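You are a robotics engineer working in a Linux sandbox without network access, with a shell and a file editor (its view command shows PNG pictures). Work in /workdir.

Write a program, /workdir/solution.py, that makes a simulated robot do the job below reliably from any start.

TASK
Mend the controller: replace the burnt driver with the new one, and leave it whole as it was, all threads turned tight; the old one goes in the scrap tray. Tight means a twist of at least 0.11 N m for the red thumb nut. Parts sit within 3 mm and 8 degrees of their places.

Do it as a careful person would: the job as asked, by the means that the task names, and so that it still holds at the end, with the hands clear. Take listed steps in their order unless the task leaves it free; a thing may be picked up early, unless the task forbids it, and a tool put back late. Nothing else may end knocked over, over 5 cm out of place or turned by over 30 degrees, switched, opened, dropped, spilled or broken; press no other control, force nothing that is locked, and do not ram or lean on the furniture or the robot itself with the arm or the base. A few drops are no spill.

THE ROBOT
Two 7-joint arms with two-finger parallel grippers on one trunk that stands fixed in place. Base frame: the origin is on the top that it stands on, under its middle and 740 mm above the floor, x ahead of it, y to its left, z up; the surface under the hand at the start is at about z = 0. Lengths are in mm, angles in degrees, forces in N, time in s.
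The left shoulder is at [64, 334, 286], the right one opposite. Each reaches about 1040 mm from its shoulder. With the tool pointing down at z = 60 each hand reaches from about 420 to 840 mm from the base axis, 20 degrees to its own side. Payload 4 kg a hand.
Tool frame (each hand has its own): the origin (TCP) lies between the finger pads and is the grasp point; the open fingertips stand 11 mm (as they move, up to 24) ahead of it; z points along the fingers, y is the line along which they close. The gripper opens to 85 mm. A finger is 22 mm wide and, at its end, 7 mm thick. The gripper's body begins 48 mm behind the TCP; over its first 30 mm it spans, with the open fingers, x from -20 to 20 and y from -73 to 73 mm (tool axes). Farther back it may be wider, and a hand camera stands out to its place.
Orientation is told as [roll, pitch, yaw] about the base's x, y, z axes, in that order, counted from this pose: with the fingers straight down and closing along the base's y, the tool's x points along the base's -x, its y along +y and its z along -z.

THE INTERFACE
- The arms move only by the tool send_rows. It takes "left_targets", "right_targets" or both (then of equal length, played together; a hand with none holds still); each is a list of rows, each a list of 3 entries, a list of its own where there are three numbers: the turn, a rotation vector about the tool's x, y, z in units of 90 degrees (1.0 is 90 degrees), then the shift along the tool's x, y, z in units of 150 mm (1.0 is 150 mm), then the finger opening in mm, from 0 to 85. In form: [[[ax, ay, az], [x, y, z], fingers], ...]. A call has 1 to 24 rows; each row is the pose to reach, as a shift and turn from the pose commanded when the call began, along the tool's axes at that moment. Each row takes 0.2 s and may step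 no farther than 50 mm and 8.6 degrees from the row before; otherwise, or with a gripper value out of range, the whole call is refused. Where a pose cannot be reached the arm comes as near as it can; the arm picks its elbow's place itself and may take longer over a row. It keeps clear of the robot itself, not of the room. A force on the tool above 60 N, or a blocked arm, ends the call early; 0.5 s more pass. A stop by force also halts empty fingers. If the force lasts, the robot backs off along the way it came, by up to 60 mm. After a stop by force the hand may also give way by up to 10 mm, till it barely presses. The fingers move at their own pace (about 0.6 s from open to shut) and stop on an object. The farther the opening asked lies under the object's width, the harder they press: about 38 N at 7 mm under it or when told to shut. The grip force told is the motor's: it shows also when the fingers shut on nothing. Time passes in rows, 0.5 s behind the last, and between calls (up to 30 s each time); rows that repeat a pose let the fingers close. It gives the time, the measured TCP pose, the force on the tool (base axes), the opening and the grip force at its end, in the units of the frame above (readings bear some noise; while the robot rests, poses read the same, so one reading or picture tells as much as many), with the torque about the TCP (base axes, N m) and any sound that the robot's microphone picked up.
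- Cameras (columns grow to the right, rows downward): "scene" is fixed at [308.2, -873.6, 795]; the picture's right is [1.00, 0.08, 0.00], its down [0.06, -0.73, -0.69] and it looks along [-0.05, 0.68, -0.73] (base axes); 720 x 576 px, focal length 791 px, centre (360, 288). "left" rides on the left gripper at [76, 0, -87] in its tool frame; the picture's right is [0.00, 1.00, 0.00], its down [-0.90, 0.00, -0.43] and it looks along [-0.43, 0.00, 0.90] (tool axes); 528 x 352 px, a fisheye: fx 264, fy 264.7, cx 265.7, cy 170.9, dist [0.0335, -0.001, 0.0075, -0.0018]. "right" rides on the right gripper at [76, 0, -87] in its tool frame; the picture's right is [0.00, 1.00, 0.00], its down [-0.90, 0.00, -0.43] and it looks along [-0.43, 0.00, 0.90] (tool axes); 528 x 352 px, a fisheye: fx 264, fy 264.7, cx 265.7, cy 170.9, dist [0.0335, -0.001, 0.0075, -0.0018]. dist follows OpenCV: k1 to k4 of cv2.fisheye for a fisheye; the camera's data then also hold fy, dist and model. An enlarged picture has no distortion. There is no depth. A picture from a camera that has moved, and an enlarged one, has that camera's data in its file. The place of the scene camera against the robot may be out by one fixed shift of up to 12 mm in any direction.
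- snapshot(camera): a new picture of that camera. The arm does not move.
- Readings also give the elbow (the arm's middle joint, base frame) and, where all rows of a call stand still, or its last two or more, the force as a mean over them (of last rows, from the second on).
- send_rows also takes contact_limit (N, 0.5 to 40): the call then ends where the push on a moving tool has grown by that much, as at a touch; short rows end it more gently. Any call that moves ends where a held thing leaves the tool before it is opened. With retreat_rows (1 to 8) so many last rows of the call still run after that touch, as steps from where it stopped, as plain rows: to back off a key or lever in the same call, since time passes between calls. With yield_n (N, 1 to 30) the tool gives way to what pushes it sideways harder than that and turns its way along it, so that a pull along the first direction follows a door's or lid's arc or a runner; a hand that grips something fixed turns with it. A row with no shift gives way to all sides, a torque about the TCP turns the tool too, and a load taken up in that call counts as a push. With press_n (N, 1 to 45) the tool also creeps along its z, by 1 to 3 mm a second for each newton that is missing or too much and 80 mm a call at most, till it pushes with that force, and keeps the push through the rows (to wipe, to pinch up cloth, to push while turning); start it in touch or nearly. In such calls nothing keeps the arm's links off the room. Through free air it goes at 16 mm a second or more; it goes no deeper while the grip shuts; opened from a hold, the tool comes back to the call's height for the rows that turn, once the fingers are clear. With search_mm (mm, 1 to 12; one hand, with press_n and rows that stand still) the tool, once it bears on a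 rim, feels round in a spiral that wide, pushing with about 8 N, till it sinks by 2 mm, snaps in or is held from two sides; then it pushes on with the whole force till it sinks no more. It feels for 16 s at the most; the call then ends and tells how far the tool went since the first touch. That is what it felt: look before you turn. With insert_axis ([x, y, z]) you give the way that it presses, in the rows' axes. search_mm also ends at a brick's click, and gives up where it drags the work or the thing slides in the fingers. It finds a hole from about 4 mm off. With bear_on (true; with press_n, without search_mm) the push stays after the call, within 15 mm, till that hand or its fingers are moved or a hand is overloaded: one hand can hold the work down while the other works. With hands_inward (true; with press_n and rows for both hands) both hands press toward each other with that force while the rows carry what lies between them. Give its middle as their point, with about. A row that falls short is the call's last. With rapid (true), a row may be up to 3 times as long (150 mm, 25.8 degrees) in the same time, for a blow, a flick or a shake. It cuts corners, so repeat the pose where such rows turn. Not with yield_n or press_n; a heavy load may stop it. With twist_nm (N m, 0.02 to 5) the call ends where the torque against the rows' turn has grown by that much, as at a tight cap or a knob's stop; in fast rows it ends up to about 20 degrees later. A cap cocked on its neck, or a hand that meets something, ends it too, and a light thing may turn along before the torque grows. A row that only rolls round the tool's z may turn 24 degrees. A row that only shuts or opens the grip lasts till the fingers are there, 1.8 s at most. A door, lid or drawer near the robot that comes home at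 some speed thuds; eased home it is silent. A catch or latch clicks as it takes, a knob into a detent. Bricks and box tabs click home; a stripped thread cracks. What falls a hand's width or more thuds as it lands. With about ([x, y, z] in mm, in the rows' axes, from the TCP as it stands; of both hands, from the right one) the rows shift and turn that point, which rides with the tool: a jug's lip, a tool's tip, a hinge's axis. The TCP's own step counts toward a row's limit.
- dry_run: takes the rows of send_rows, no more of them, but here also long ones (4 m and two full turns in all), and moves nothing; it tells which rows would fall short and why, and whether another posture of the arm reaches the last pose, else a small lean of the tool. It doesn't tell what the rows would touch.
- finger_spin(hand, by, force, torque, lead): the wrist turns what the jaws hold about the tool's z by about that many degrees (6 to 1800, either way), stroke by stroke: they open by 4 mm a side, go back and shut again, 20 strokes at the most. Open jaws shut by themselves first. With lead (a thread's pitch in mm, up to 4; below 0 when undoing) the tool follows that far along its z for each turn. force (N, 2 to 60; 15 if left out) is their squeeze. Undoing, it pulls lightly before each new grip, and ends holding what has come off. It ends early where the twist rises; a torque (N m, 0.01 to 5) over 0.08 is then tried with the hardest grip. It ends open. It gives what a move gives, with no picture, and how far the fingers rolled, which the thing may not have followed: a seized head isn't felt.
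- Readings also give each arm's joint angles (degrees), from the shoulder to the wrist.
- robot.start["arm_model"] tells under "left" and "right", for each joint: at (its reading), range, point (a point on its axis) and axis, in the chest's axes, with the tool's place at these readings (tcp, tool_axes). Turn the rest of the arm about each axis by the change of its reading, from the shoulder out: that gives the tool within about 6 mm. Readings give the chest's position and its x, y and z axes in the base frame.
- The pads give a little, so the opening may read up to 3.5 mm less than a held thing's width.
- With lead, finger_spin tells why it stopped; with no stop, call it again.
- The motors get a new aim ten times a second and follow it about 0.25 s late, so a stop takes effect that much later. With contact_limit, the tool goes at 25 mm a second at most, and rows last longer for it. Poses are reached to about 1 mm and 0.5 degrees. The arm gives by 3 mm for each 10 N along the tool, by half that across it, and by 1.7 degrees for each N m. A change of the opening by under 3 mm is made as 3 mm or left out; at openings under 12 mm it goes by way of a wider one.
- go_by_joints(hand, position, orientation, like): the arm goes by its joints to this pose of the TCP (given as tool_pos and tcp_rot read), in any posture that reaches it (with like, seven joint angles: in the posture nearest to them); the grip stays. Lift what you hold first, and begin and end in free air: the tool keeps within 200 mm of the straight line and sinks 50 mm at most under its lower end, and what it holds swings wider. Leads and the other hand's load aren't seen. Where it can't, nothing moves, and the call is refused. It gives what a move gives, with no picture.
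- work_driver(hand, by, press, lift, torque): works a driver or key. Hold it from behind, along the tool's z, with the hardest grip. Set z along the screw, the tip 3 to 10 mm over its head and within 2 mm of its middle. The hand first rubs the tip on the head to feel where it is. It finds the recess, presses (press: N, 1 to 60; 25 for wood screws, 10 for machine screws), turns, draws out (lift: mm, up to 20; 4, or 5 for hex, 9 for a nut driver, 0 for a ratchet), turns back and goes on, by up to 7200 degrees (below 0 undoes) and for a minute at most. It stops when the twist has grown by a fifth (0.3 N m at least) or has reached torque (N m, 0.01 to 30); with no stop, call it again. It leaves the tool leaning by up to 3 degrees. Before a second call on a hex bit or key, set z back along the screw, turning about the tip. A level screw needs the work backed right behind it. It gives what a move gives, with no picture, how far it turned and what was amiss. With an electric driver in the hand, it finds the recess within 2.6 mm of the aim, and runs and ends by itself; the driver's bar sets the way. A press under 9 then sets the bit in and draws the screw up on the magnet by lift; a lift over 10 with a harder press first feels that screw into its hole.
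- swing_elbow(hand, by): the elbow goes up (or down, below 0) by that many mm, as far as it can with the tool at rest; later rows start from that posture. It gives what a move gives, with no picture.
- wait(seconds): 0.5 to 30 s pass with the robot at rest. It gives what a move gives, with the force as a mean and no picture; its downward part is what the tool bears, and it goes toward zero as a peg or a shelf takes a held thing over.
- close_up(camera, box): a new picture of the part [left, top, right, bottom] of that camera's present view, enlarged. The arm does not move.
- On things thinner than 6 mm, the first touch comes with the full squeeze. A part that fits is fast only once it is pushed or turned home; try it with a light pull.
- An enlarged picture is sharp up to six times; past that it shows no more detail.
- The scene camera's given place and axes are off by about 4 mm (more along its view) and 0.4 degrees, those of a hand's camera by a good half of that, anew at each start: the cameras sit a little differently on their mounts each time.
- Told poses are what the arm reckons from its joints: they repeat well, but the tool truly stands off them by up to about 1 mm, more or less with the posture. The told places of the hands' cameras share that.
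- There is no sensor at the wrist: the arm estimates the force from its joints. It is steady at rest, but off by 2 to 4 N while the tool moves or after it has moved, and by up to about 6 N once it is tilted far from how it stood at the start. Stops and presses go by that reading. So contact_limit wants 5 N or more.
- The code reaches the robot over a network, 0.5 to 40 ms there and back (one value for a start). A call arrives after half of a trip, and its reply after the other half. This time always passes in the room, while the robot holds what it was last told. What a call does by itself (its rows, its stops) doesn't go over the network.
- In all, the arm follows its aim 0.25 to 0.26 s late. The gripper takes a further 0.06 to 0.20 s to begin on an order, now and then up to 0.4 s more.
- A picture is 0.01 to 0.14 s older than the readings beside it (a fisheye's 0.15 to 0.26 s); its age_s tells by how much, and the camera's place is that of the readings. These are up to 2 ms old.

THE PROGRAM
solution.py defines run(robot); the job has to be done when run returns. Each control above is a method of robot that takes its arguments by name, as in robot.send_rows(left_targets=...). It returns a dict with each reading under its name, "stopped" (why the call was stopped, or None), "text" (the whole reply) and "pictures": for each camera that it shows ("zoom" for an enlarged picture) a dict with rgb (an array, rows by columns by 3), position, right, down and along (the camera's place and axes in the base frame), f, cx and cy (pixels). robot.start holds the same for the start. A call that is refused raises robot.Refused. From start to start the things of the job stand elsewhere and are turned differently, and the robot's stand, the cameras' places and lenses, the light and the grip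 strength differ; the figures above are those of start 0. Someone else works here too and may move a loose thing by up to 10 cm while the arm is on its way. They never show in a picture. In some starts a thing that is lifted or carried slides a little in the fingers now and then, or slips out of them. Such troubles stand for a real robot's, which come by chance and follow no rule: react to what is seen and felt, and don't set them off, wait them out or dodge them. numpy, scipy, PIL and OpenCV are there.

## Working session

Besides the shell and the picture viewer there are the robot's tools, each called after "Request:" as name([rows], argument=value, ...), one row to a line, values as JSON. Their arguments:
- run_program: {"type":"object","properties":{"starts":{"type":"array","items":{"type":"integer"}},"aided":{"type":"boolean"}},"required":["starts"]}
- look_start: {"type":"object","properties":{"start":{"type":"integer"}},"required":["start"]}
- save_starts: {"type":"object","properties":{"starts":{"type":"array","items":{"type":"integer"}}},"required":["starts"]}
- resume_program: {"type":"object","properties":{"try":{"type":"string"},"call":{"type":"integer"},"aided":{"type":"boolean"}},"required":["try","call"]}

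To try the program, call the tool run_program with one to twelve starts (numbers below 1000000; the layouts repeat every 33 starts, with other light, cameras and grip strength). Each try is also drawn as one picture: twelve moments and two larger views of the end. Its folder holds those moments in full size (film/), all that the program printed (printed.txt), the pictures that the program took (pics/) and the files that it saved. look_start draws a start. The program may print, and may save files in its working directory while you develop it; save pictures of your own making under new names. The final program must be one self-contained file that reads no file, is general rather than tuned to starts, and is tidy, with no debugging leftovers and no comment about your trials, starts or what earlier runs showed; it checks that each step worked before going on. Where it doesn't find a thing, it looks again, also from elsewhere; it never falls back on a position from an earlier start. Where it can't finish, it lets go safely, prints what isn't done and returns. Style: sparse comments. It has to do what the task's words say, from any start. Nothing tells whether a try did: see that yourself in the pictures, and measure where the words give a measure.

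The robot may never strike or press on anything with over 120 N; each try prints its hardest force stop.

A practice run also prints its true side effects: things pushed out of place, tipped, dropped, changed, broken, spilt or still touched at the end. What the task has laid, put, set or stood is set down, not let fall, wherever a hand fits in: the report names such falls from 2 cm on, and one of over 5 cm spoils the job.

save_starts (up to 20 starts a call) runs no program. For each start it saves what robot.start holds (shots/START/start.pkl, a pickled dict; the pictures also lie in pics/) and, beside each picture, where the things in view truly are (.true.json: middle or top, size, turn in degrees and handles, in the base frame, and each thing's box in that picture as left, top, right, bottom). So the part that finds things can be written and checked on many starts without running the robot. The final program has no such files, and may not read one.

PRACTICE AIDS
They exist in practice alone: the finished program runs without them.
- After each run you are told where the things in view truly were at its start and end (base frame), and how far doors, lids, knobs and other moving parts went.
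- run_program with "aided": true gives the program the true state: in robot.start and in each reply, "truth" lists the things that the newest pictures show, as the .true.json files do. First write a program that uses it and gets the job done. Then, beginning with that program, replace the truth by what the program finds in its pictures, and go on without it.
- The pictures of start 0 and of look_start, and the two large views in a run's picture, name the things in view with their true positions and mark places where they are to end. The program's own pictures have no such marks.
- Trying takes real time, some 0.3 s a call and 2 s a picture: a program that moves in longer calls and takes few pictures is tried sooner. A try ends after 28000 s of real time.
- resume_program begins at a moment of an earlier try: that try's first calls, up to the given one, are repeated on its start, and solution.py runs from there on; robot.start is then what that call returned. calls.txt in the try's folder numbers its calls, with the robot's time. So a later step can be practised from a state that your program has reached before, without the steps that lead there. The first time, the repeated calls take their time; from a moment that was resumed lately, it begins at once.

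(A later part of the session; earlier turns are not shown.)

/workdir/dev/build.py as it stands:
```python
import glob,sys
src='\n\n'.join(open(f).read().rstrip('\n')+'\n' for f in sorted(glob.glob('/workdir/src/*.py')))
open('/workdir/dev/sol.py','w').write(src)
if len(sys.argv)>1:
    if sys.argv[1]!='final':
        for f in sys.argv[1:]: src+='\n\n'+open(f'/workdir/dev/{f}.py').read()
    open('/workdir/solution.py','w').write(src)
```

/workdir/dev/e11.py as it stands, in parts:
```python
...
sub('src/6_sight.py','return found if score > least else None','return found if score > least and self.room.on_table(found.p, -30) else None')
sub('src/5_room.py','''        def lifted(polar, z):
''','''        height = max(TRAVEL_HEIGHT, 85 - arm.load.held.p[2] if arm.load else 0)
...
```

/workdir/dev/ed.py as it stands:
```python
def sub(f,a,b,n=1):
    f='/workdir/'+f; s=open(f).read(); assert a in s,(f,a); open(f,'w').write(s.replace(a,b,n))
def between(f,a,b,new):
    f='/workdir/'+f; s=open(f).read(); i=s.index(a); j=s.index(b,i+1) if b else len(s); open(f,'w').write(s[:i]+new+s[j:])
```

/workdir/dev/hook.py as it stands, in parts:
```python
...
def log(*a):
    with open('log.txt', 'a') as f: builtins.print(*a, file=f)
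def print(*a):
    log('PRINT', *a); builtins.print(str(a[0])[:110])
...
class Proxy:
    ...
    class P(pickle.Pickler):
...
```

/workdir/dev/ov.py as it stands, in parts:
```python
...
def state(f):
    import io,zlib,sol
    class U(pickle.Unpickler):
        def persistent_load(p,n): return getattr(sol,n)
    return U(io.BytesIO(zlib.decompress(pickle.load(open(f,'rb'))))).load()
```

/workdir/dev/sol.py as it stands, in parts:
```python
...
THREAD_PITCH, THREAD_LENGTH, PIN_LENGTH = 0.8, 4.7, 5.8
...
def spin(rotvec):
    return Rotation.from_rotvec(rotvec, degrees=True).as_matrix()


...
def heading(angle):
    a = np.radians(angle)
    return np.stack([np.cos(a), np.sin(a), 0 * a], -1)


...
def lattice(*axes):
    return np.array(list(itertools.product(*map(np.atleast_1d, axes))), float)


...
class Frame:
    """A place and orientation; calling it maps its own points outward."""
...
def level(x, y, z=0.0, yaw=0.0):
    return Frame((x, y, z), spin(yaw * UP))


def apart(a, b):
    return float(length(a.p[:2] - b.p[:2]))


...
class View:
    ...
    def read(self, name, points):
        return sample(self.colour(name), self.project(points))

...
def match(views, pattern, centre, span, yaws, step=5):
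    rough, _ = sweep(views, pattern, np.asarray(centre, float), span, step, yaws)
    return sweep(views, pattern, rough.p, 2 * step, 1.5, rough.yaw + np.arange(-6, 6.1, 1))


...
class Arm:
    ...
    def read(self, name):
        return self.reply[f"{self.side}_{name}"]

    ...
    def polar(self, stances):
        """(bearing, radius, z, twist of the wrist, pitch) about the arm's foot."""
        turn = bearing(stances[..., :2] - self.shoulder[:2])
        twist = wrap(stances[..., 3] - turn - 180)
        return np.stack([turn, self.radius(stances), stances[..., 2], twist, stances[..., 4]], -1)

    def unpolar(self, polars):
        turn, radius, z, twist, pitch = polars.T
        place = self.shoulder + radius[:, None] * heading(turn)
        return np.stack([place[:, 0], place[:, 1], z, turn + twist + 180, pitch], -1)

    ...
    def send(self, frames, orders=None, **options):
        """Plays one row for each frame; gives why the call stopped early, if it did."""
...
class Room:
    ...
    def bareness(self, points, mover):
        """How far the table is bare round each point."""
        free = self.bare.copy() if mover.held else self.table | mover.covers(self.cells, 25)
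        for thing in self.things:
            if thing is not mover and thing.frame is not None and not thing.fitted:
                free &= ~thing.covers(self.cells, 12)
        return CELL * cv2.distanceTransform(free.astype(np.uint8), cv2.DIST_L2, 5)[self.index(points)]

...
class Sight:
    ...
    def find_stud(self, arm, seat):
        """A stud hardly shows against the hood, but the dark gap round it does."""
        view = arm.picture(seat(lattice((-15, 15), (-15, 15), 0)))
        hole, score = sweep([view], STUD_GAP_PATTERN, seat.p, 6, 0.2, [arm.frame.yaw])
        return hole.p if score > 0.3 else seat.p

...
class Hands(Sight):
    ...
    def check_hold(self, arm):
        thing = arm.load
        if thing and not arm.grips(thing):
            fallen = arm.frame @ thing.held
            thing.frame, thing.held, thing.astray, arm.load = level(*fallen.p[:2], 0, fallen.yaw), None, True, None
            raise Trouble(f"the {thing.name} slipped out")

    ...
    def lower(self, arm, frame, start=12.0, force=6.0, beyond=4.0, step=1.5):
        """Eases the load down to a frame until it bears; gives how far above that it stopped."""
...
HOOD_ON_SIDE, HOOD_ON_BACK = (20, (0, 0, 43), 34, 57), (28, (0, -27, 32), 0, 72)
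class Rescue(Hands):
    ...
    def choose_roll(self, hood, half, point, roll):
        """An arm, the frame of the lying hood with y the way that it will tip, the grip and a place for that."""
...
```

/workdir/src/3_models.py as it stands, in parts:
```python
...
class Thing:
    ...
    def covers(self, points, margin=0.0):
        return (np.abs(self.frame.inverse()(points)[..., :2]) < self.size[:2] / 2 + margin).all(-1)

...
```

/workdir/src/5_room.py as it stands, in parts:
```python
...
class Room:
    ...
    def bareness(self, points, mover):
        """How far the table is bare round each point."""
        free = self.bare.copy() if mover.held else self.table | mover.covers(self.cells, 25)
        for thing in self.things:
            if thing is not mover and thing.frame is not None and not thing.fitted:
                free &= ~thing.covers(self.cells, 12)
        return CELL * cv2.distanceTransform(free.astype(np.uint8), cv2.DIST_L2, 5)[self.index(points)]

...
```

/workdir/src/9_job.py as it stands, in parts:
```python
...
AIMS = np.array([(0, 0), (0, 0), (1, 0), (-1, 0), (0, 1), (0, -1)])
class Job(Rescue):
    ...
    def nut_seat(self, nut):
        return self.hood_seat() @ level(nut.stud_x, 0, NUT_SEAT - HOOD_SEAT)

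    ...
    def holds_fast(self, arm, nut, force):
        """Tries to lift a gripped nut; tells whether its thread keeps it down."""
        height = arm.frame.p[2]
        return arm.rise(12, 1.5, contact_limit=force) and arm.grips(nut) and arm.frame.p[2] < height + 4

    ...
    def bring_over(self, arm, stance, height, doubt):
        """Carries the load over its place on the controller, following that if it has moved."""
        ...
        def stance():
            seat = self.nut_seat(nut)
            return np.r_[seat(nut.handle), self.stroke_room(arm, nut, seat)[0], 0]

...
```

View /workdir/pics/m.jpg

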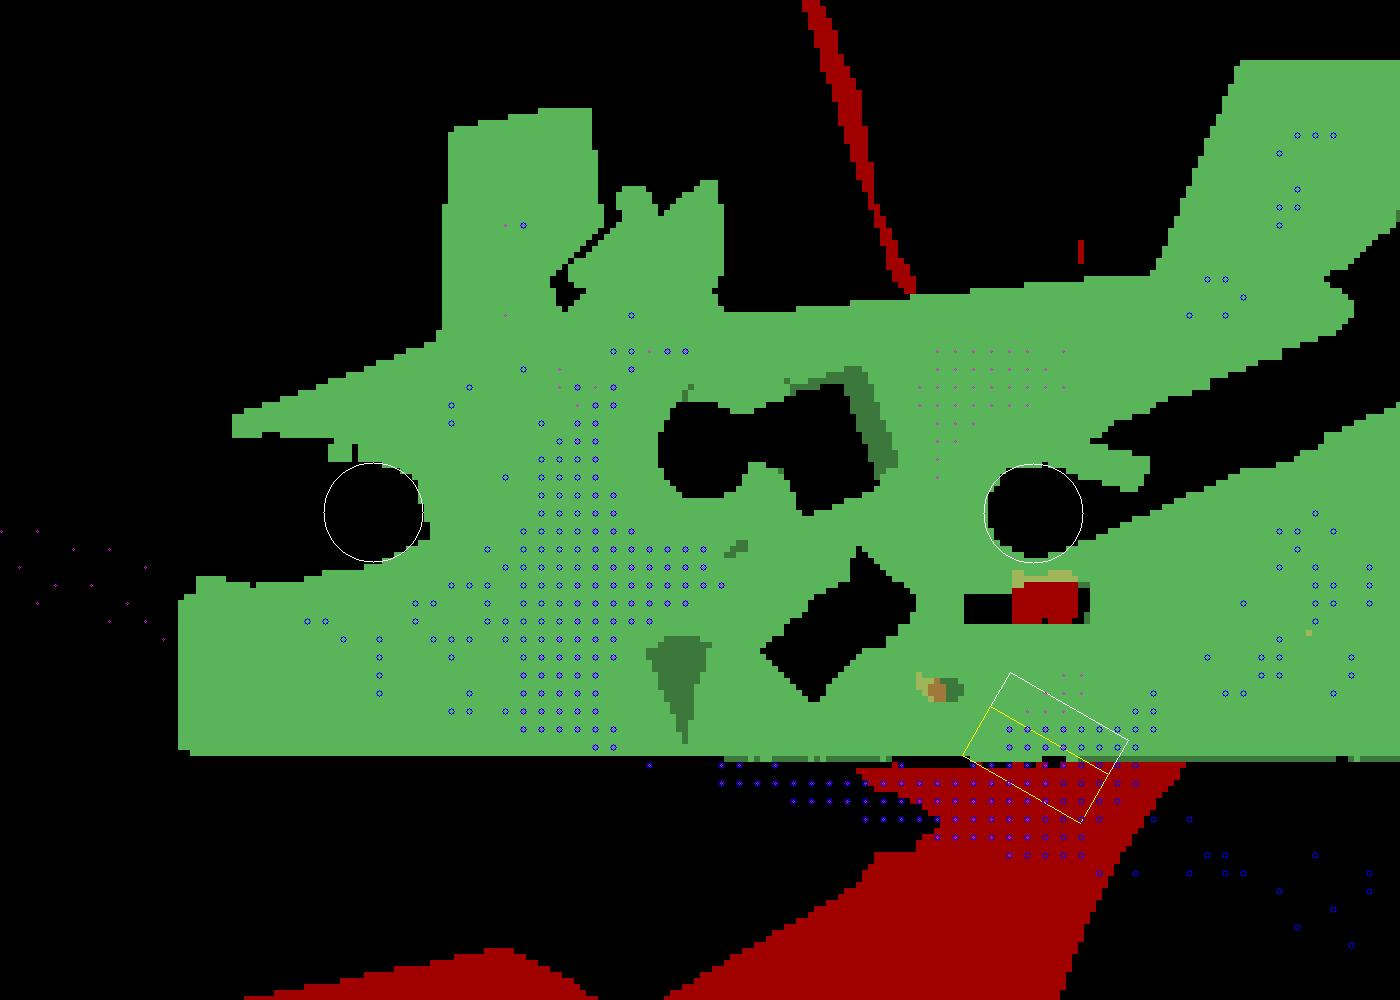

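```bash
cd /workdir; cat > /tmp/e.py <<'EOF'
import sys; sys.path.insert(0,'dev')
from ed import *
sub('src/5_room.py','''        free = self.bare.copy() if mover.held else self.table | mover.covers(self.cells, 25)
''','''        free = self.bare.copy() if mover.held else self.table | mover.covers(self.cells, 25) & (not mover.astray)
''')
EOF
python3 /tmp/e.py; n=$(grep -n "===== tighten the first" runs/049_start164/log.txt | head -1 | cut -d: -f1); sed -n "$((n)),$((n+125))p" runs/049_start164/log.txt | sed -E 's/TRUE (C [^|]*)\|[^N]*(N [^|]*\| N [^|]*).*/\1 \2/; s/ q [-0-9 ]+//; s/stopped in row/r/; s/tNone//; s/close_up (left|right)//' | grep -v "match\|rise\b.*limit': 9" | cut -c1-150 | head -95
```

```text
===== tighten the first thumb nut
   stroke right 0.0 0.0 6.5 179.2 0.0 67.5
   grip thumb nut right 0.0 0.0 6.5 195.0 0.0 True
#332 t627.6 travel/follow r11  p 294.9 36.4 62.2 r 0.0 -0.2 135.4 F 0.7 0.6 1.5 Tz 0.19 o35.6 g0.0
#333  measure/picture  C 114 152 33 y-99 t0  N 123 208 63 y-101 t0 | N 294 37 7 y-1 t0 
   spot thumb nut 293.3 36.7 0.0 y-60.0 t0.0
   MEASURE thumb nut True 293.8 36.3 0.0 y-60.0 t0.0 share 1.00
#334 t628.7 go_down_to/descend r1  p 294.1 36.7 42.2 r 0.0 -0.2 135.4 F 1.2 0.9 1.4 Tz 0.01 o35.6 g0.1
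#335 t630.1 go_down_to/descend r4 {'contact_limit': 9} p 294.4 37.2 26.6 r 0.0 -0.2 135.4 F 1.7 0.2 1.3 Tz 0.04 o35.6 g0.0
#336 t631.4 grasp/fingers r1  p 294.1 37.3 26.4 r 0.0 -0.2 134.9 F 1.9 0.5 1.3 Tz 0.04 o21.2 g22.2
#337  measure_held/picture  C 114 152 33 y-99 t0  N 123 208 63 y-101 t0 | N 295 37 8 y-1 t1 
   HELD thumb nut True 0.6 0.2 6.5 -165.0 -0.0 share 0.96 err 1.0 1.4 -1.5 tt1
#338 t634.6 travel/follow r11  p 213.2 74.8 130.1 r 0.0 -0.1 -168.8 F 1.4 -0.3 0.0 Tz -0.06 o21.2 g22.4
#339 t637.3 travel/follow r11  p 105.7 97.4 111.8 r 0.2 -0.1 -98.5 F 0.7 0.7 -0.5 Tz 0.12 o21.2 g22.1
#340  measure/picture  C 114 152 33 y-99 t0  N 123 208 63 y-101 t0 | N 106 97 93 y125 t2 
   MEASURE controller True 113.0 153.0 0.0 y-99.0 t0.0 share 0.97
#341  measure_held/picture  C 114 152 33 y-99 t0  N 123 208 63 y-101 t0 | N 106 97 94 y125 t2 
   HELD thumb nut True 0.9 0.2 6.8 -165.0 -0.4 share 1.00 err 1.0 -0.6 -2.1 tt2
#342  find_stud/picture  C 114 152 33 y-99 t0  N 123 208 63 y-101 t0 | N 106 97 94 y125 t2 
#343 t639.1 start_nut/lower r1  p 104.6 98.5 96.4 r 0.2 -0.1 -98.5 F 1.7 0.3 -0.8 Tz 0.09 o21.2 g22.1
#344 t641.1 start_nut/lower r9 {'contact_limit': 5} p 104.8 98.4 90.2 r 0.2 -0.1 -98.5 F 1.3 0.2 1.2 Tz 0.06 o21.2 g22.6STOP r 7 (right hand): the for
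   lower short 2.7
#345 t642.5 screw_on/start_nut r4 {'press_n': 5} p 104.8 97.0 85.8 r 0.0 -0.2 -126.5 F 0.4 -1.6 -3.0 Tz 0.05 o20.8 g21.6
#346 t644.6 holds_fast/rise r8 {'contact_limit': 5} p 105.3 98.7 99.6 r -0.1 0.0 -126.4 F 0.5 -0.5 -0.9 Tz -0.14 o20.8 g21.9
#347 t646.5 travel/follow r6  p 104.0 99.0 114.2 r 0.0 0.1 -98.6 F -0.4 0.6 1.1 Tz -0.01 o20.8 g21.5
#348  measure/picture  C 114 152 33 y-99 t0  N 123 208 63 y-101 t0 | N 104 99 96 y126 t0 
   MEASURE controller True 113.1 153.4 0.0 y-99.1 t0.0 share 0.97
#349  measure_held/picture  C 114 152 33 y-99 t0  N 123 208 63 y-101 t0 | N 104 99 96 y127 t0 
   HELD thumb nut True -1.1 0.0 6.6 0.0 -0.4 share 1.00 err 1.1 -0.0 -1.9 tt0
#350  find_stud/picture  C 114 152 33 y-99 t0  N 123 208 63 y-101 t0 | N 104 99 96 y127 t0 
#351 t648.3 start_nut/lower r1  p 105.0 99.4 96.3 r 0.1 0.1 -98.3 F -0.2 -1.3 -0.1 Tz 0.05 o20.8 g22.1
#352 t650.0 start_nut/lower r9 {'contact_limit': 5} p 104.7 99.7 90.6 r 0.0 0.1 -98.3 F 0.9 -1.1 0.7 Tz 0.13 o20.8 g21.6STOP r 6 (right hand): the for
   lower short 3.3
#353 t651.4 screw_on/start_nut r4 {'press_n': 5} p 105.3 100.3 90.8 r -0.2 0.4 -126.4 F 1.9 -0.6 3.6 Tz -0.17 o20.8 g22.1
#354 t654.7 screw_on/start_nut r14 {'press_n': 5} p 105.1 100.2 90.7 r -0.1 -0.1 -168.4 F -0.2 -1.0 4.6 Tz -0.04 o20.8 g22.3
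#355 t656.9 holds_fast/rise r8 {'contact_limit': 5} p 105.0 99.4 100.3 r 0.0 -0.1 -168.4 F 0.5 0.3 -1.0 Tz -0.07 o20.8 g21.7
#356 t659.9 travel/follow r12  p 104.4 97.7 109.6 r 0.2 0.0 -98.4 F 1.7 1.1 0.1 Tz -0.05 o20.8 g22.2
#357  measure/picture  C 114 152 33 y-99 t0  N 123 208 63 y-101 t0 | N 105 98 91 y126 t0 
   MEASURE controller True 113.0 153.5 0.0 y-99.1 t0.0 share 0.99
#358  measure_held/picture  C 114 152 33 y-99 t0  N 123 208 63 y-101 t0 | N 105 98 91 y126 t0 
   HELD thumb nut True -1.3 0.0 6.9 0.0 -0.4 share 0.98 err 1.7 -0.5 -1.8 tt0
#359  find_stud/picture  C 114 152 33 y-99 t0  N 123 208 63 y-101 t0 | N 105 98 91 y126 t0 
#360 t661.7 start_nut/lower r1  p 106.2 98.5 96.6 r 0.2 0.0 -98.4 F 1.0 0.6 -0.2 Tz 0.18 o20.8 g21.8
#361 t663.7 start_nut/lower r9 {'contact_limit': 5} p 106.2 99.0 90.6 r 0.2 0.0 -98.5 F 1.1 0.7 0.8 Tz -0.07 o20.8 g22.0STOP r 7 (right hand): the for
   lower short 3.0
#362 t665.0 screw_on/start_nut r4 {'press_n': 5} p 106.7 99.3 90.5 r 0.1 0.0 -126.2 F 0.7 -4.3 7.0 Tz 0.06 o20.8 g21.9
#363 t668.4 screw_on/start_nut r14 {'press_n': 5} p 106.0 99.4 90.5 r 0.0 0.1 -168.5 F -0.3 -0.2 6.1 Tz -0.05 o20.8 g22.3
#364 t670.5 holds_fast/rise r8 {'contact_limit': 5} p 105.9 99.0 100.0 r -0.2 0.1 -168.6 F 1.0 0.3 0.0 Tz -0.06 o20.8 g21.7
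#365 t673.6 travel/follow r12  p 103.9 98.3 110.1 r -0.1 0.1 -98.4 F 0.2 0.1 0.3 Tz 0.06 o20.8 g22.0
#366  measure/picture  C 114 152 33 y-99 t0  N 123 208 63 y-101 t0 | N 105 98 92 y126 t0 
   MEASURE controller True 112.5 154.1 0.0 y-99.1 t0.0 share 0.99
#367  measure_held/picture  C 114 152 33 y-99 t0  N 123 208 63 y-101 t0 | N 105 98 92 y126 t0 
   HELD thumb nut True -1.5 0.0 7.0 0.0 -0.2 share 0.98 err 1.3 -1.2 -2.5 tt0
#368  find_stud/picture  C 114 152 33 y-99 t0  N 123 208 63 y-101 t0 | N 105 98 92 y126 t0 
#369 t675.4 start_nut/lower r1  p 103.0 99.3 96.9 r -0.2 0.0 -98.4 F 1.1 -0.5 0.1 Tz 0.08 o20.8 g22.1
#370 t677.1 start_nut/lower r9 {'contact_limit': 5} p 103.3 99.6 90.9 r -0.2 0.0 -98.5 F -0.2 -0.9 1.5 Tz 0.05 o20.8 g22.0STOP r 6 (right hand): the f
   lower short 3.1
#371 t678.5 screw_on/start_nut r4 {'press_n': 5} p 103.3 100.6 90.9 r 0.0 -0.2 -126.4 F 0.5 -0.4 6.3 Tz 0.06 o20.8 g21.3
#372 t681.8 screw_on/start_nut r14 {'press_n': 5} p 102.9 99.4 90.7 r 0.0 0.0 -168.1 F 2.6 -0.4 5.4 Tz 0.13 o20.8 g21.9
#373 t683.9 holds_fast/rise r8 {'contact_limit': 5} p 103.5 99.4 101.4 r -0.1 0.0 -168.2 F 1.3 -0.1 0.1 Tz -0.06 o20.8 g21.9
#374 t687.0 travel/follow r12  p 103.8 98.7 110.4 r 0.1 0.0 -98.6 F 0.6 0.1 0.1 Tz 0.09 o20.8 g22.3
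#375  measure/picture  C 114 152 33 y-99 t0  N 123 208 63 y-101 t0 | N 104 98 92 y126 t0 
   MEASURE controller True 113.3 153.5 0.0 y-99.1 t0.0 share 0.99
#376  measure_held/picture  C 114 152 33 y-99 t0  N 123 208 63 y-101 t0 | N 104 99 93 y126 t0 
   HELD thumb nut True -1.6 0.0 7.2 0.0 -0.1 share 0.98 err 1.9 -0.2 -3.3 tt0
#377  find_stud/picture  C 114 152 33 y-99 t0  N 123 208 63 y-101 t0 | N 104 99 93 y126 t0 
#378 t688.8 start_nut/lower r1  p 105.6 100.9 97.2 r 0.1 0.0 -98.6 F 0.3 0.1 0.3 Tz 0.02 o20.8 g22.1
#379 t690.7 start_nut/lower r9 {'contact_limit': 5} p 105.3 101.1 90.8 r 0.1 0.0 -98.6 F 2.3 0.1 1.5 Tz 0.1 o20.8 g21.5STOP r 7 (right hand): the forc
   lower short 2.9
#380 t692.0 screw_on/start_nut r4 {'press_n': 5} p 105.7 102.0 90.7 r -0.1 0.1 -126.5 F 1.9 -0.9 5.0 Tz 0.02 o20.8 g22.3
#381 t695.3 screw_on/start_nut r14 {'press_n': 5} p 105.1 102.1 90.7 r -0.2 -0.3 -168.7 F 2.0 0.0 3.9 Tz 0.04 o20.8 g21.6
#382 t697.5 holds_fast/rise r8 {'contact_limit': 5} p 104.8 101.1 100.7 r -0.1 -0.3 -168.5 F 1.8 0.8 -0.1 Tz -0.1 o20.8 g22.5
#383 t699.5 travel/follow r7  p 104.2 99.8 127.7 r 0.3 -0.2 -133.5 F 0.7 -0.1 0.8 Tz 0.13 o20.8 g21.8
#384 t701.5 travel/follow r7  p 104.4 97.4 112.2 r 0.0 -0.1 -98.4 F 1.2 0.0 -0.7 Tz 0.01 o20.8 g21.8
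#385  measure/picture  C 114 152 33 y-99 t0  N 123 208 63 y-101 t0 | N 105 98 94 y126 t0 
   MEASURE controller True 113.0 153.8 0.0 y-99.1 t0.0 share 0.97
#386  measure_held/picture  C 114 152 33 y-99 t0  N 123 208 63 y-101 t0 | N 105 98 94 y126 t0 
   HELD thumb nut True -1.7 0.1 7.4 0.0 -0.0 share 0.98 err 2.0 -0.6 -2.5 tt0
#387  find_stud/picture  C 114 152 33 y-99 t0  N 123 208 63 y-101 t0 | N 105 98 94 y126 t0 
#388 t703.3 start_nut/lower r1  p 105.2 99.0 96.8 r 0.1 -0.1 -98.4 F 1.1 0.2 1.6 Tz 0.01 o20.8 g21.0
#389 t705.5 start_nut/lower r9 {'contact_limit': 5} p 105.2 98.6 89.9 r 0.0 -0.1 -98.4 F 1.5 -0.6 1.9 Tz 0.03 o20.8 g22.0STOP r 8 (right hand): the fo
   lower short 1.8
#390 t706.8 screw_on/start_nut r4 {'press_n': 5} p 104.8 97.7 87.0 r 0.0 -0.1 -126.4 F 1.7 -2.0 0.4 Tz 0.07 o20.8 g21.7
#391 t708.9 holds_fast/rise r8 {'contact_limit': 5} p 104.9 98.5 99.5 r 0.0 0.0 -126.4 F 0.9 0.0 0.0 Tz -0.16 o20.8 g21.7
PRINT tighten the first thumb nut: a thumb nut does not go over its stud
#392  put_aside/scene_view snapshot scene C 114 153 33 y-99 t0  N 123 208 63 y-101 t0 | N 105 98 82 y99 t0 
#393 t712.2 travel/follow r8  p 224.2 38.0 44.0 r -0.2 0.0 -139.8 F 1.2 -0.8 1.0 Tz -0.07 o20.8 g22.6
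#394 t712.9 rest_on/lower r1  p 223.0 37.2 39.4 r -0.2 0.0 -139.8 F 1.3 -0.7 -0.3 Tz -0.07 o20.8 g21.9
#395 t716.1 rest_on/lower r15 {'contact_limit': 6.0} p 223.7 38.1 24.7 r -0.2 0.1 -139.8 F 1.8 0.1 1.0 Tz 0.13 o20.8 g22.2STOP r 13 (right hand): the 
   lower short -2.7
#396 t717.0 let_go/fingers r1  p 223.6 38.0 24.6 r -0.2 0.1 -139.8 F 1.9 0.0 0.7 Tz 0.13 o36.0 g0.1
#397 t718.0 let_go/rise r2  p 223.7 37.7 61.0 r -0.2 0.2 -139.8 F 1.5 -0.1 0.1 Tz -0.23 o36.0 g0.1
   stroke right 0.0 0.0 6.5 180.7 0.0 67.5
   grip thumb nut right 0.0 0.0 6.5 0.0 0.0 True
#398 t719.1 move/travel r1  p 221.3 35.7 62.5 r 0.3 0.2 -140.3 F 0.3 0.5 0.3 Tz -0.01 o36.0 g0.0
```

```bash
cd /workdir; cat > /tmp/e.py <<'EOF'
import sys; sys.path.insert(0,'dev')
from ed import *
between('src/9_job.py','''        for aim in AIMS * 1.5:
            self.bring_over(arm, stance, 30, 0)''','''            if self.holds_fast(arm, nut, 5):''','''        def press(turns, stir=0.0):
            stirred = [stir * heading(10 * turn) * (turn < turns[-1]) for turn in turns]
            arm.send([arm.frame @ level(*shift, -turn) for shift, turn in zip(stirred, turns)], press_n=5)
            self.check_hold(arm)

        for aim in AIMS * (2, 1.5):
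            self.bring_over(arm, stance, 30, 0)
            nut.held = Frame(nut.held.p)
            start = level(*self.find_stud(arm, self.nut_seat(nut)), arm.stance[3]) @ level(*aim, THREAD_LENGTH)
            self.lower(arm, start, start=9, force=5)
            press(range(7, 29, 7))
            if (arm.frame @ nut.held).p[2] > start.p[2] + 1:
                press(range(3, 43, 3), stir=1.2)
            else:
                press(range(7, 29, 7))
''')
EOF
python3 /tmp/e.py; sed -n '/def start_nut/,/def screw_on/p' src/9_job.py; cat dev/nip.py | cut -c1-220; python3 dev/nip.py 49 | cut -c1-150
```

```text
    def start_nut(self, arm, nut):
        """Turns a nut onto its stud under a light push, and keeps hold of it until it stands a light pull."""
        def stance():
            seat = self.nut_seat(nut)
            return np.r_[seat(nut.handle), self.stroke_room(arm, nut, seat)[0], 0]

        def press(turns, stir=0.0):
            stirred = [stir * heading(10 * turn) * (turn < turns[-1]) for turn in turns]
            arm.send([arm.frame @ level(*shift, -turn) for shift, turn in zip(stirred, turns)], press_n=5)
            self.check_hold(arm)

        for aim in AIMS * (2, 1.5):
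            self.bring_over(arm, stance, 30, 0)
            nut.held = Frame(nut.held.p)
            start = level(*self.find_stud(arm, self.nut_seat(nut)), arm.stance[3]) @ level(*aim, THREAD_LENGTH)
            self.lower(arm, start, start=9, force=5)
            press(range(7, 29, 7))
            if (arm.frame @ nut.held).p[2] > start.p[2] + 1:
                press(range(3, 43, 3), stir=1.2)
            else:
                press(range(7, 29, 7))
            if self.holds_fast(arm, nut, 5):
                nut.frame, nut.held, arm.load = start, None, None
                return
        raise Trouble("a thumb nut does not go over its stud")

    def screw_on(self, nut):
import re,sys,glob,os
lo=int(sys.argv[1]); hi=int(sys.argv[2]) if len(sys.argv)>2 else 999
for d in sorted(glob.glob('/workdir/runs/*_start*')):
    n=int(os.path.basename(d)[:3])
    if not lo<=n<=hi or not os.path.exists(d+'/log.txt'): continue
    for part in open(d+'/log.txt').read().split('===== ')[1:]:
        if not part.startswith('tighten'): continue
        L=part.split('\n'); T=[]; zs=[]; st=''; side=''; q=''; last=None; trues=[]
        for l in L:
            m=re.match(r'#(\d+) t\S+ \S+/(\S+) ([lr])(\d+) (.*) p (\S+ \S+ \S+) r \S+ \S+ (\S+) F (\S+ \S+ \S+) Tz (\S+) o(\S+) g(\S+) q ([-\d ]+)',l)
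            if m:
                if m[2]=='nip_up': T.append(float(m[9])); side=m[3]; p=[float(x) for x in m[6].split()]; g=m[11]
                if m[2]=='stroke' and 'twist' in m[5]: st+='S' if 'STOP' in l else '.'
            elif 'MEASURE thumb' in l and 'True' in l: zs.append(l.split('True')[1].split()[2])
            if 'TRUE' in l: trues.append([x.split() for x in l.split('TRUE')[1].split('|') if x.strip()[:1]=='N'])
        if not T: continue
        tt=[min(t,key=lambda x:abs(float(x[1])-p[0])+abs(float(x[2])-p[1])) for t in trues[-3:] if t]
        print(os.path.basename(d).replace('_start',':'),part[12],side,st.ljust(20),zs[-1],' '.join(t[3]+t[4] for t in tt).ljust(24),'g'+g[:2],'|',' '.join('%3.0f'%(100*t) for t in T))
049:153 s l ...............SSS   56.0 63y141 63y147 63y153     g0. |  -5   0
049:153 f r ........S.......SSS  56.0 63y-61 63y-55 63y-59     g0. |  -5  -3 -15  -4
049:154 s l ..........S.....SSSS 56.0 63y156 63y150 63y160     g0. |   3   5
049:154 f l ...............SSS   56.0 63y-2 63y-4 63y5         g0. |  10   4
049:155 s l ................................SS 56.0 64y-110 63y144 63y136    g0. |  30   4
049:155 f l ...............SSS   56.0 63y33 63y29 63y32        g0. |   4  19
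049:156 s l ...............SSS   56.0 63y62 63y64 63y49        g0. |   6   8
049:156 f l ...............S.SS  56.0 63y120 63y120 63y119     g0. |  -2  -3
049:157 s r ...............SSS   56.0 63y12 63y23 63y14        g0. |   6   7
049:157 f r ...............SSSS  56.0 63y43 63y42 63y42        g0. |   5   5  13  10
049:159 s l ...............SSSSS 56.0 63y2 63y-1 63y5          g0. | -19  -5
049:159 f r ................SS   56.0 63y-3 63y4 63y11         g0. |   5   0
049:160 s r .S..............SS   56.0 63y-175 63y-170 63y-168  g0. |  29  29
049:160 f l ...............SSS   56.0 63y62 63y65 63y67        g0. |  -4   5
049:161 s l ......SS........SSS  56.0 63y80 63y79 63y82        g0. | -16  -8
049:161 f l .S.............SSS   56.0 63y110 63y107 63y103     g0. | -26  -2
049:162 s l ..S.............SSS  56.0 63y33 63y37 63y29        g0. |  22  44
049:162 f r ...............SSSS  56.0 63y-16 63y-21 63y-19     g0. |   6 -14
049:163 s l ...............SSS   56.0 63y-28 63y-29 63y-30     g0. |  -5  -4
049:163 f l ...............SSS   56.0 63y44 63y44 63y45        g0. |  -9  -3
049:164 s r ...............SSS..............SS 56.0 64y36 63y-83 63y-97      g0. |   3   0
049:164 f r ...............SSS   56.0 63y118 63y116 63y122     g0. | -14   1
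```

```bash
cd /workdir; python3 dev/build.py hook; cd dev; cat > t68.py <<'EOF'
from t61 import *
import re, multiprocessing as mp
cv2.setNumThreads(0)
runs={}
for d in sorted(glob.glob('/workdir/runs/04[0459]_start*')):
    L=open(d+'/log.txt').read().split('===== put the hood back')
    if len(L)>1: runs[int(d.split('start')[1])%33]=(d,re.findall(r'\n#(\d+)',L[0])[-1])
def one(k):
    d,n=runs[k]; out=[]
    for tip,spec in ((90,HOOD_ON_SIDE),(-90,HOOD_ON_SIDE),(180,HOOD_ON_BACK)):
        j=state(f'{d}/state_{n}.pkl'); h=j.hood; h.astray=True; half,point,_,roll=spec
        h.frame=level(*h.frame.p[:2],48-half,h.frame.yaw)@Frame((0,0,0),spin((tip,0,0)))@Frame((0,0,-20)); t=time.time()
        try:
            arm,lying,st,place=j.choose_roll(h,half,point,roll)
            b=j.room.bareness(place(lattice((-68,0,68),(-half,96-half),0)),h).min()
            out.append(f'{arm.side[0]} b{b:.0f} d{apart(place,h.frame):.0f} {time.time()-t:.0f}s')
        except Trouble as e: out.append('NONE')
    return k,out
with mp.Pool(2) as P:
    for k,o in P.imap(one,sorted(runs)): print(k,*o,sep=' | ')
EOF
OMP_NUM_THREADS=1 timeout 570 python3 t68.py
```

```text
4 | r b36 d156 4s | r b43 d83 3s | r b36 d145 7s
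5 | l b44 d56 3s | l b37 d24 3s | l b37 d13 6s
7 | r b56 d676 3s | r b30 d42 2s | r b36 d664 5s
8 | r b36 d337 2s | r b36 d337 2s | r b66 d491 5s
9 | r b42 d709 3s | r b46 d571 3s | r b37 d655 6s
10 | r b42 d703 3s | r b42 d667 3s | l b85 d423 6s
11 | l b53 d72 3s | l b55 d34 3s | l b50 d75 7s
12 | l b43 d246 3s | l b43 d256 3s | r b36 d590 7s
13 | r b36 d95 4s | r b38 d123 4s | r b42 d76 8s
14 | r b42 d586 3s | r b46 d490 3s | r b46 d516 7s
15 | l b32 d115 3s | l b32 d138 3s | r b36 d562 6s
16 | r b42 d605 3s | r b37 d687 3s | r b37 d655 6s
17 | r b46 d483 3s | r b47 d569 3s | r b38 d589 5s
18 | r b38 d459 2s | r b49 d595 2s | r b42 d570 4s
19 | l b50 d41 3s | l b50 d1 3s | l b36 d22 6s
21 | l b48 d173 2s | l b37 d29 2s | l b38 d75 5s
22 | l b38 d30 4s | l b37 d294 3s | l b38 d17 7s
23 | r b48 d512 2s | r b52 d616 2s | r b38 d606 4s
24 | r b36 d384 3s | r b36 d404 3s | r b43 d436 6s
25 | r b36 d132 4s | r b36 d163 4s | r b54 d138 8s
26 | r b37 d76 2s | r b37 d49 2s | r b37 d54 3s
27 | l b54 d53 4s | l b40 d47 4s | l b78 d41 9s
28 | r b38 d35 2s | r b40 d13 2s | r b37 d19 5s
29 | l b37 d10 3s | r b42 d491 3s | r b38 d531 6s
30 | r b37 d414 3s | r b37 d454 3s | r b37 d449 5s
31 | l b37 d49 4s | l b37 d7 4s | l b37 d117 8s
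32 | r b40 d588 5s | r b37 d482 5s | r b37 d495 11s
```

```bash
cd /workdir/dev; cat > t69.py <<'EOF'
from t61 import *
import re
tot=bad=0
for d in sorted(glob.glob('/workdir/runs/04[045789]_start*')):
    fs=sorted(glob.glob(d+'/state_*.pkl'),key=lambda f:int(f.split('_')[-1][:-4])); j=state(fs[-1]); last={}; worst=[]; step=''
    for l in open(d+'/log.txt'):
        if l.startswith('====='): step=l[6:22].strip()
        m=re.match(r'#(\d+) t\S+ \S+/(\S+) ([lr])(\d+) (.*) p (\S+ \S+ \S+) r .* g(\S+) q',l)
        if not m: continue
        a=j.arms[m[3]=='r']; p=np.r_[[float(x) for x in m[6].split()],0,0]
        if m[2]=='follow' and float(m[7])>5 and m[3] in last:
            P=a.unpolar(np.linspace(a.polar(last[m[3]]),a.polar(p),12)); tot+=1
            e=min(cv2.pointPolygonTest(j.room.rim,(float(x),float(y)),True) for x,y in P[:,:2])
            if e<30 or p[2]>200: worst.append(f'{step}#{m[1]} e{e:.0f} z{p[2]:.0f}')
        last[m[3]]=p
    if worst: print(d[-12:],worst[:5])
print(tot)
EOF
python3 t69.py | cut -c1-220
```

```text
044_start121 ['take off the hoo#109 e236 z391', 'put the hood bac#168 e108 z391']
044_start127 ['put the hood bac#163 e75 z220']
044_start205 ['put the burnt dr#143 e165 z244']
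045_start121 ['take off the hoo#108 e237 z391', 'put the hood bac#164 e111 z390']
045_start149 ['take off the hoo#141 e22 z68']
/047_start22 ['drop#127 e162 z390', 'drop#150 e110 z384', 'drop#151 e132 z390', 'drop#171 e161 z411', 'drop#193 e111 z218']
/047_start37 ['drop#155 e225 z221', 'drop#219 e242 z220']
/047_start56 ['drop#190 e248 z321', 'drop#191 e128 z321', 'drop#281 e252 z398', 'drop#282 e279 z344', 'drop#283 e-59 z437']
s/047_start9 ['drop#354 e292 z220', 'drop#355 e314 z221', 'drop#356 e304 z220', 'end#385 e279 z249']
/048_start22 ['drop#131 e165 z390', 'drop#175 e206 z390', 'drop#197 e114 z334', 'drop#198 e159 z391']
/048_start24 ['drop#123 e195 z324', 'drop#124 e-71 z407', 'drop#125 e-71 z56', 'drop#143 e26 z195', 'drop#144 e-54 z280']
/048_start37 ['drop#156 e224 z220', 'drop#200 e227 z390']
/048_start44 ['drop#122 e138 z269']
/048_start56 ['drop#136 e194 z405', 'drop#271 e268 z414', 'end#315 e208 z391']
049_start154 ['put the hood bac#177 e133 z390', 'put the hood bac#178 e263 z390']
049_start158 ['put the hood bac#206 e4 z80']
049_start159 ['tighten the seco#246 e87 z220']
049_start161 ['put the hood bac#186 e149 z390']
049_start162 ['put the hood bac#187 e113 z390']
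792
```

```bash
cd /workdir; python3 dev/build.py final; awk 'length>120' solution.py | wc -l; grep -n "truth\|pickle\|open(\|log(" solution.py | head; python3 -m pyflakes solution.py 2>&1 | head; wc -l solution.py; cp solution.py bak/solution_final_050.py; cp -r src bak/src_050
```

```text
0
184:    r, g, b = np.moveaxis(np.log(smooth + 10) - np.float32((0, cast, 0)), -1, 0)
195:        "light": np.log(light + 0.1),
python3.13: No module named pyflakes
2212 solution.py
```

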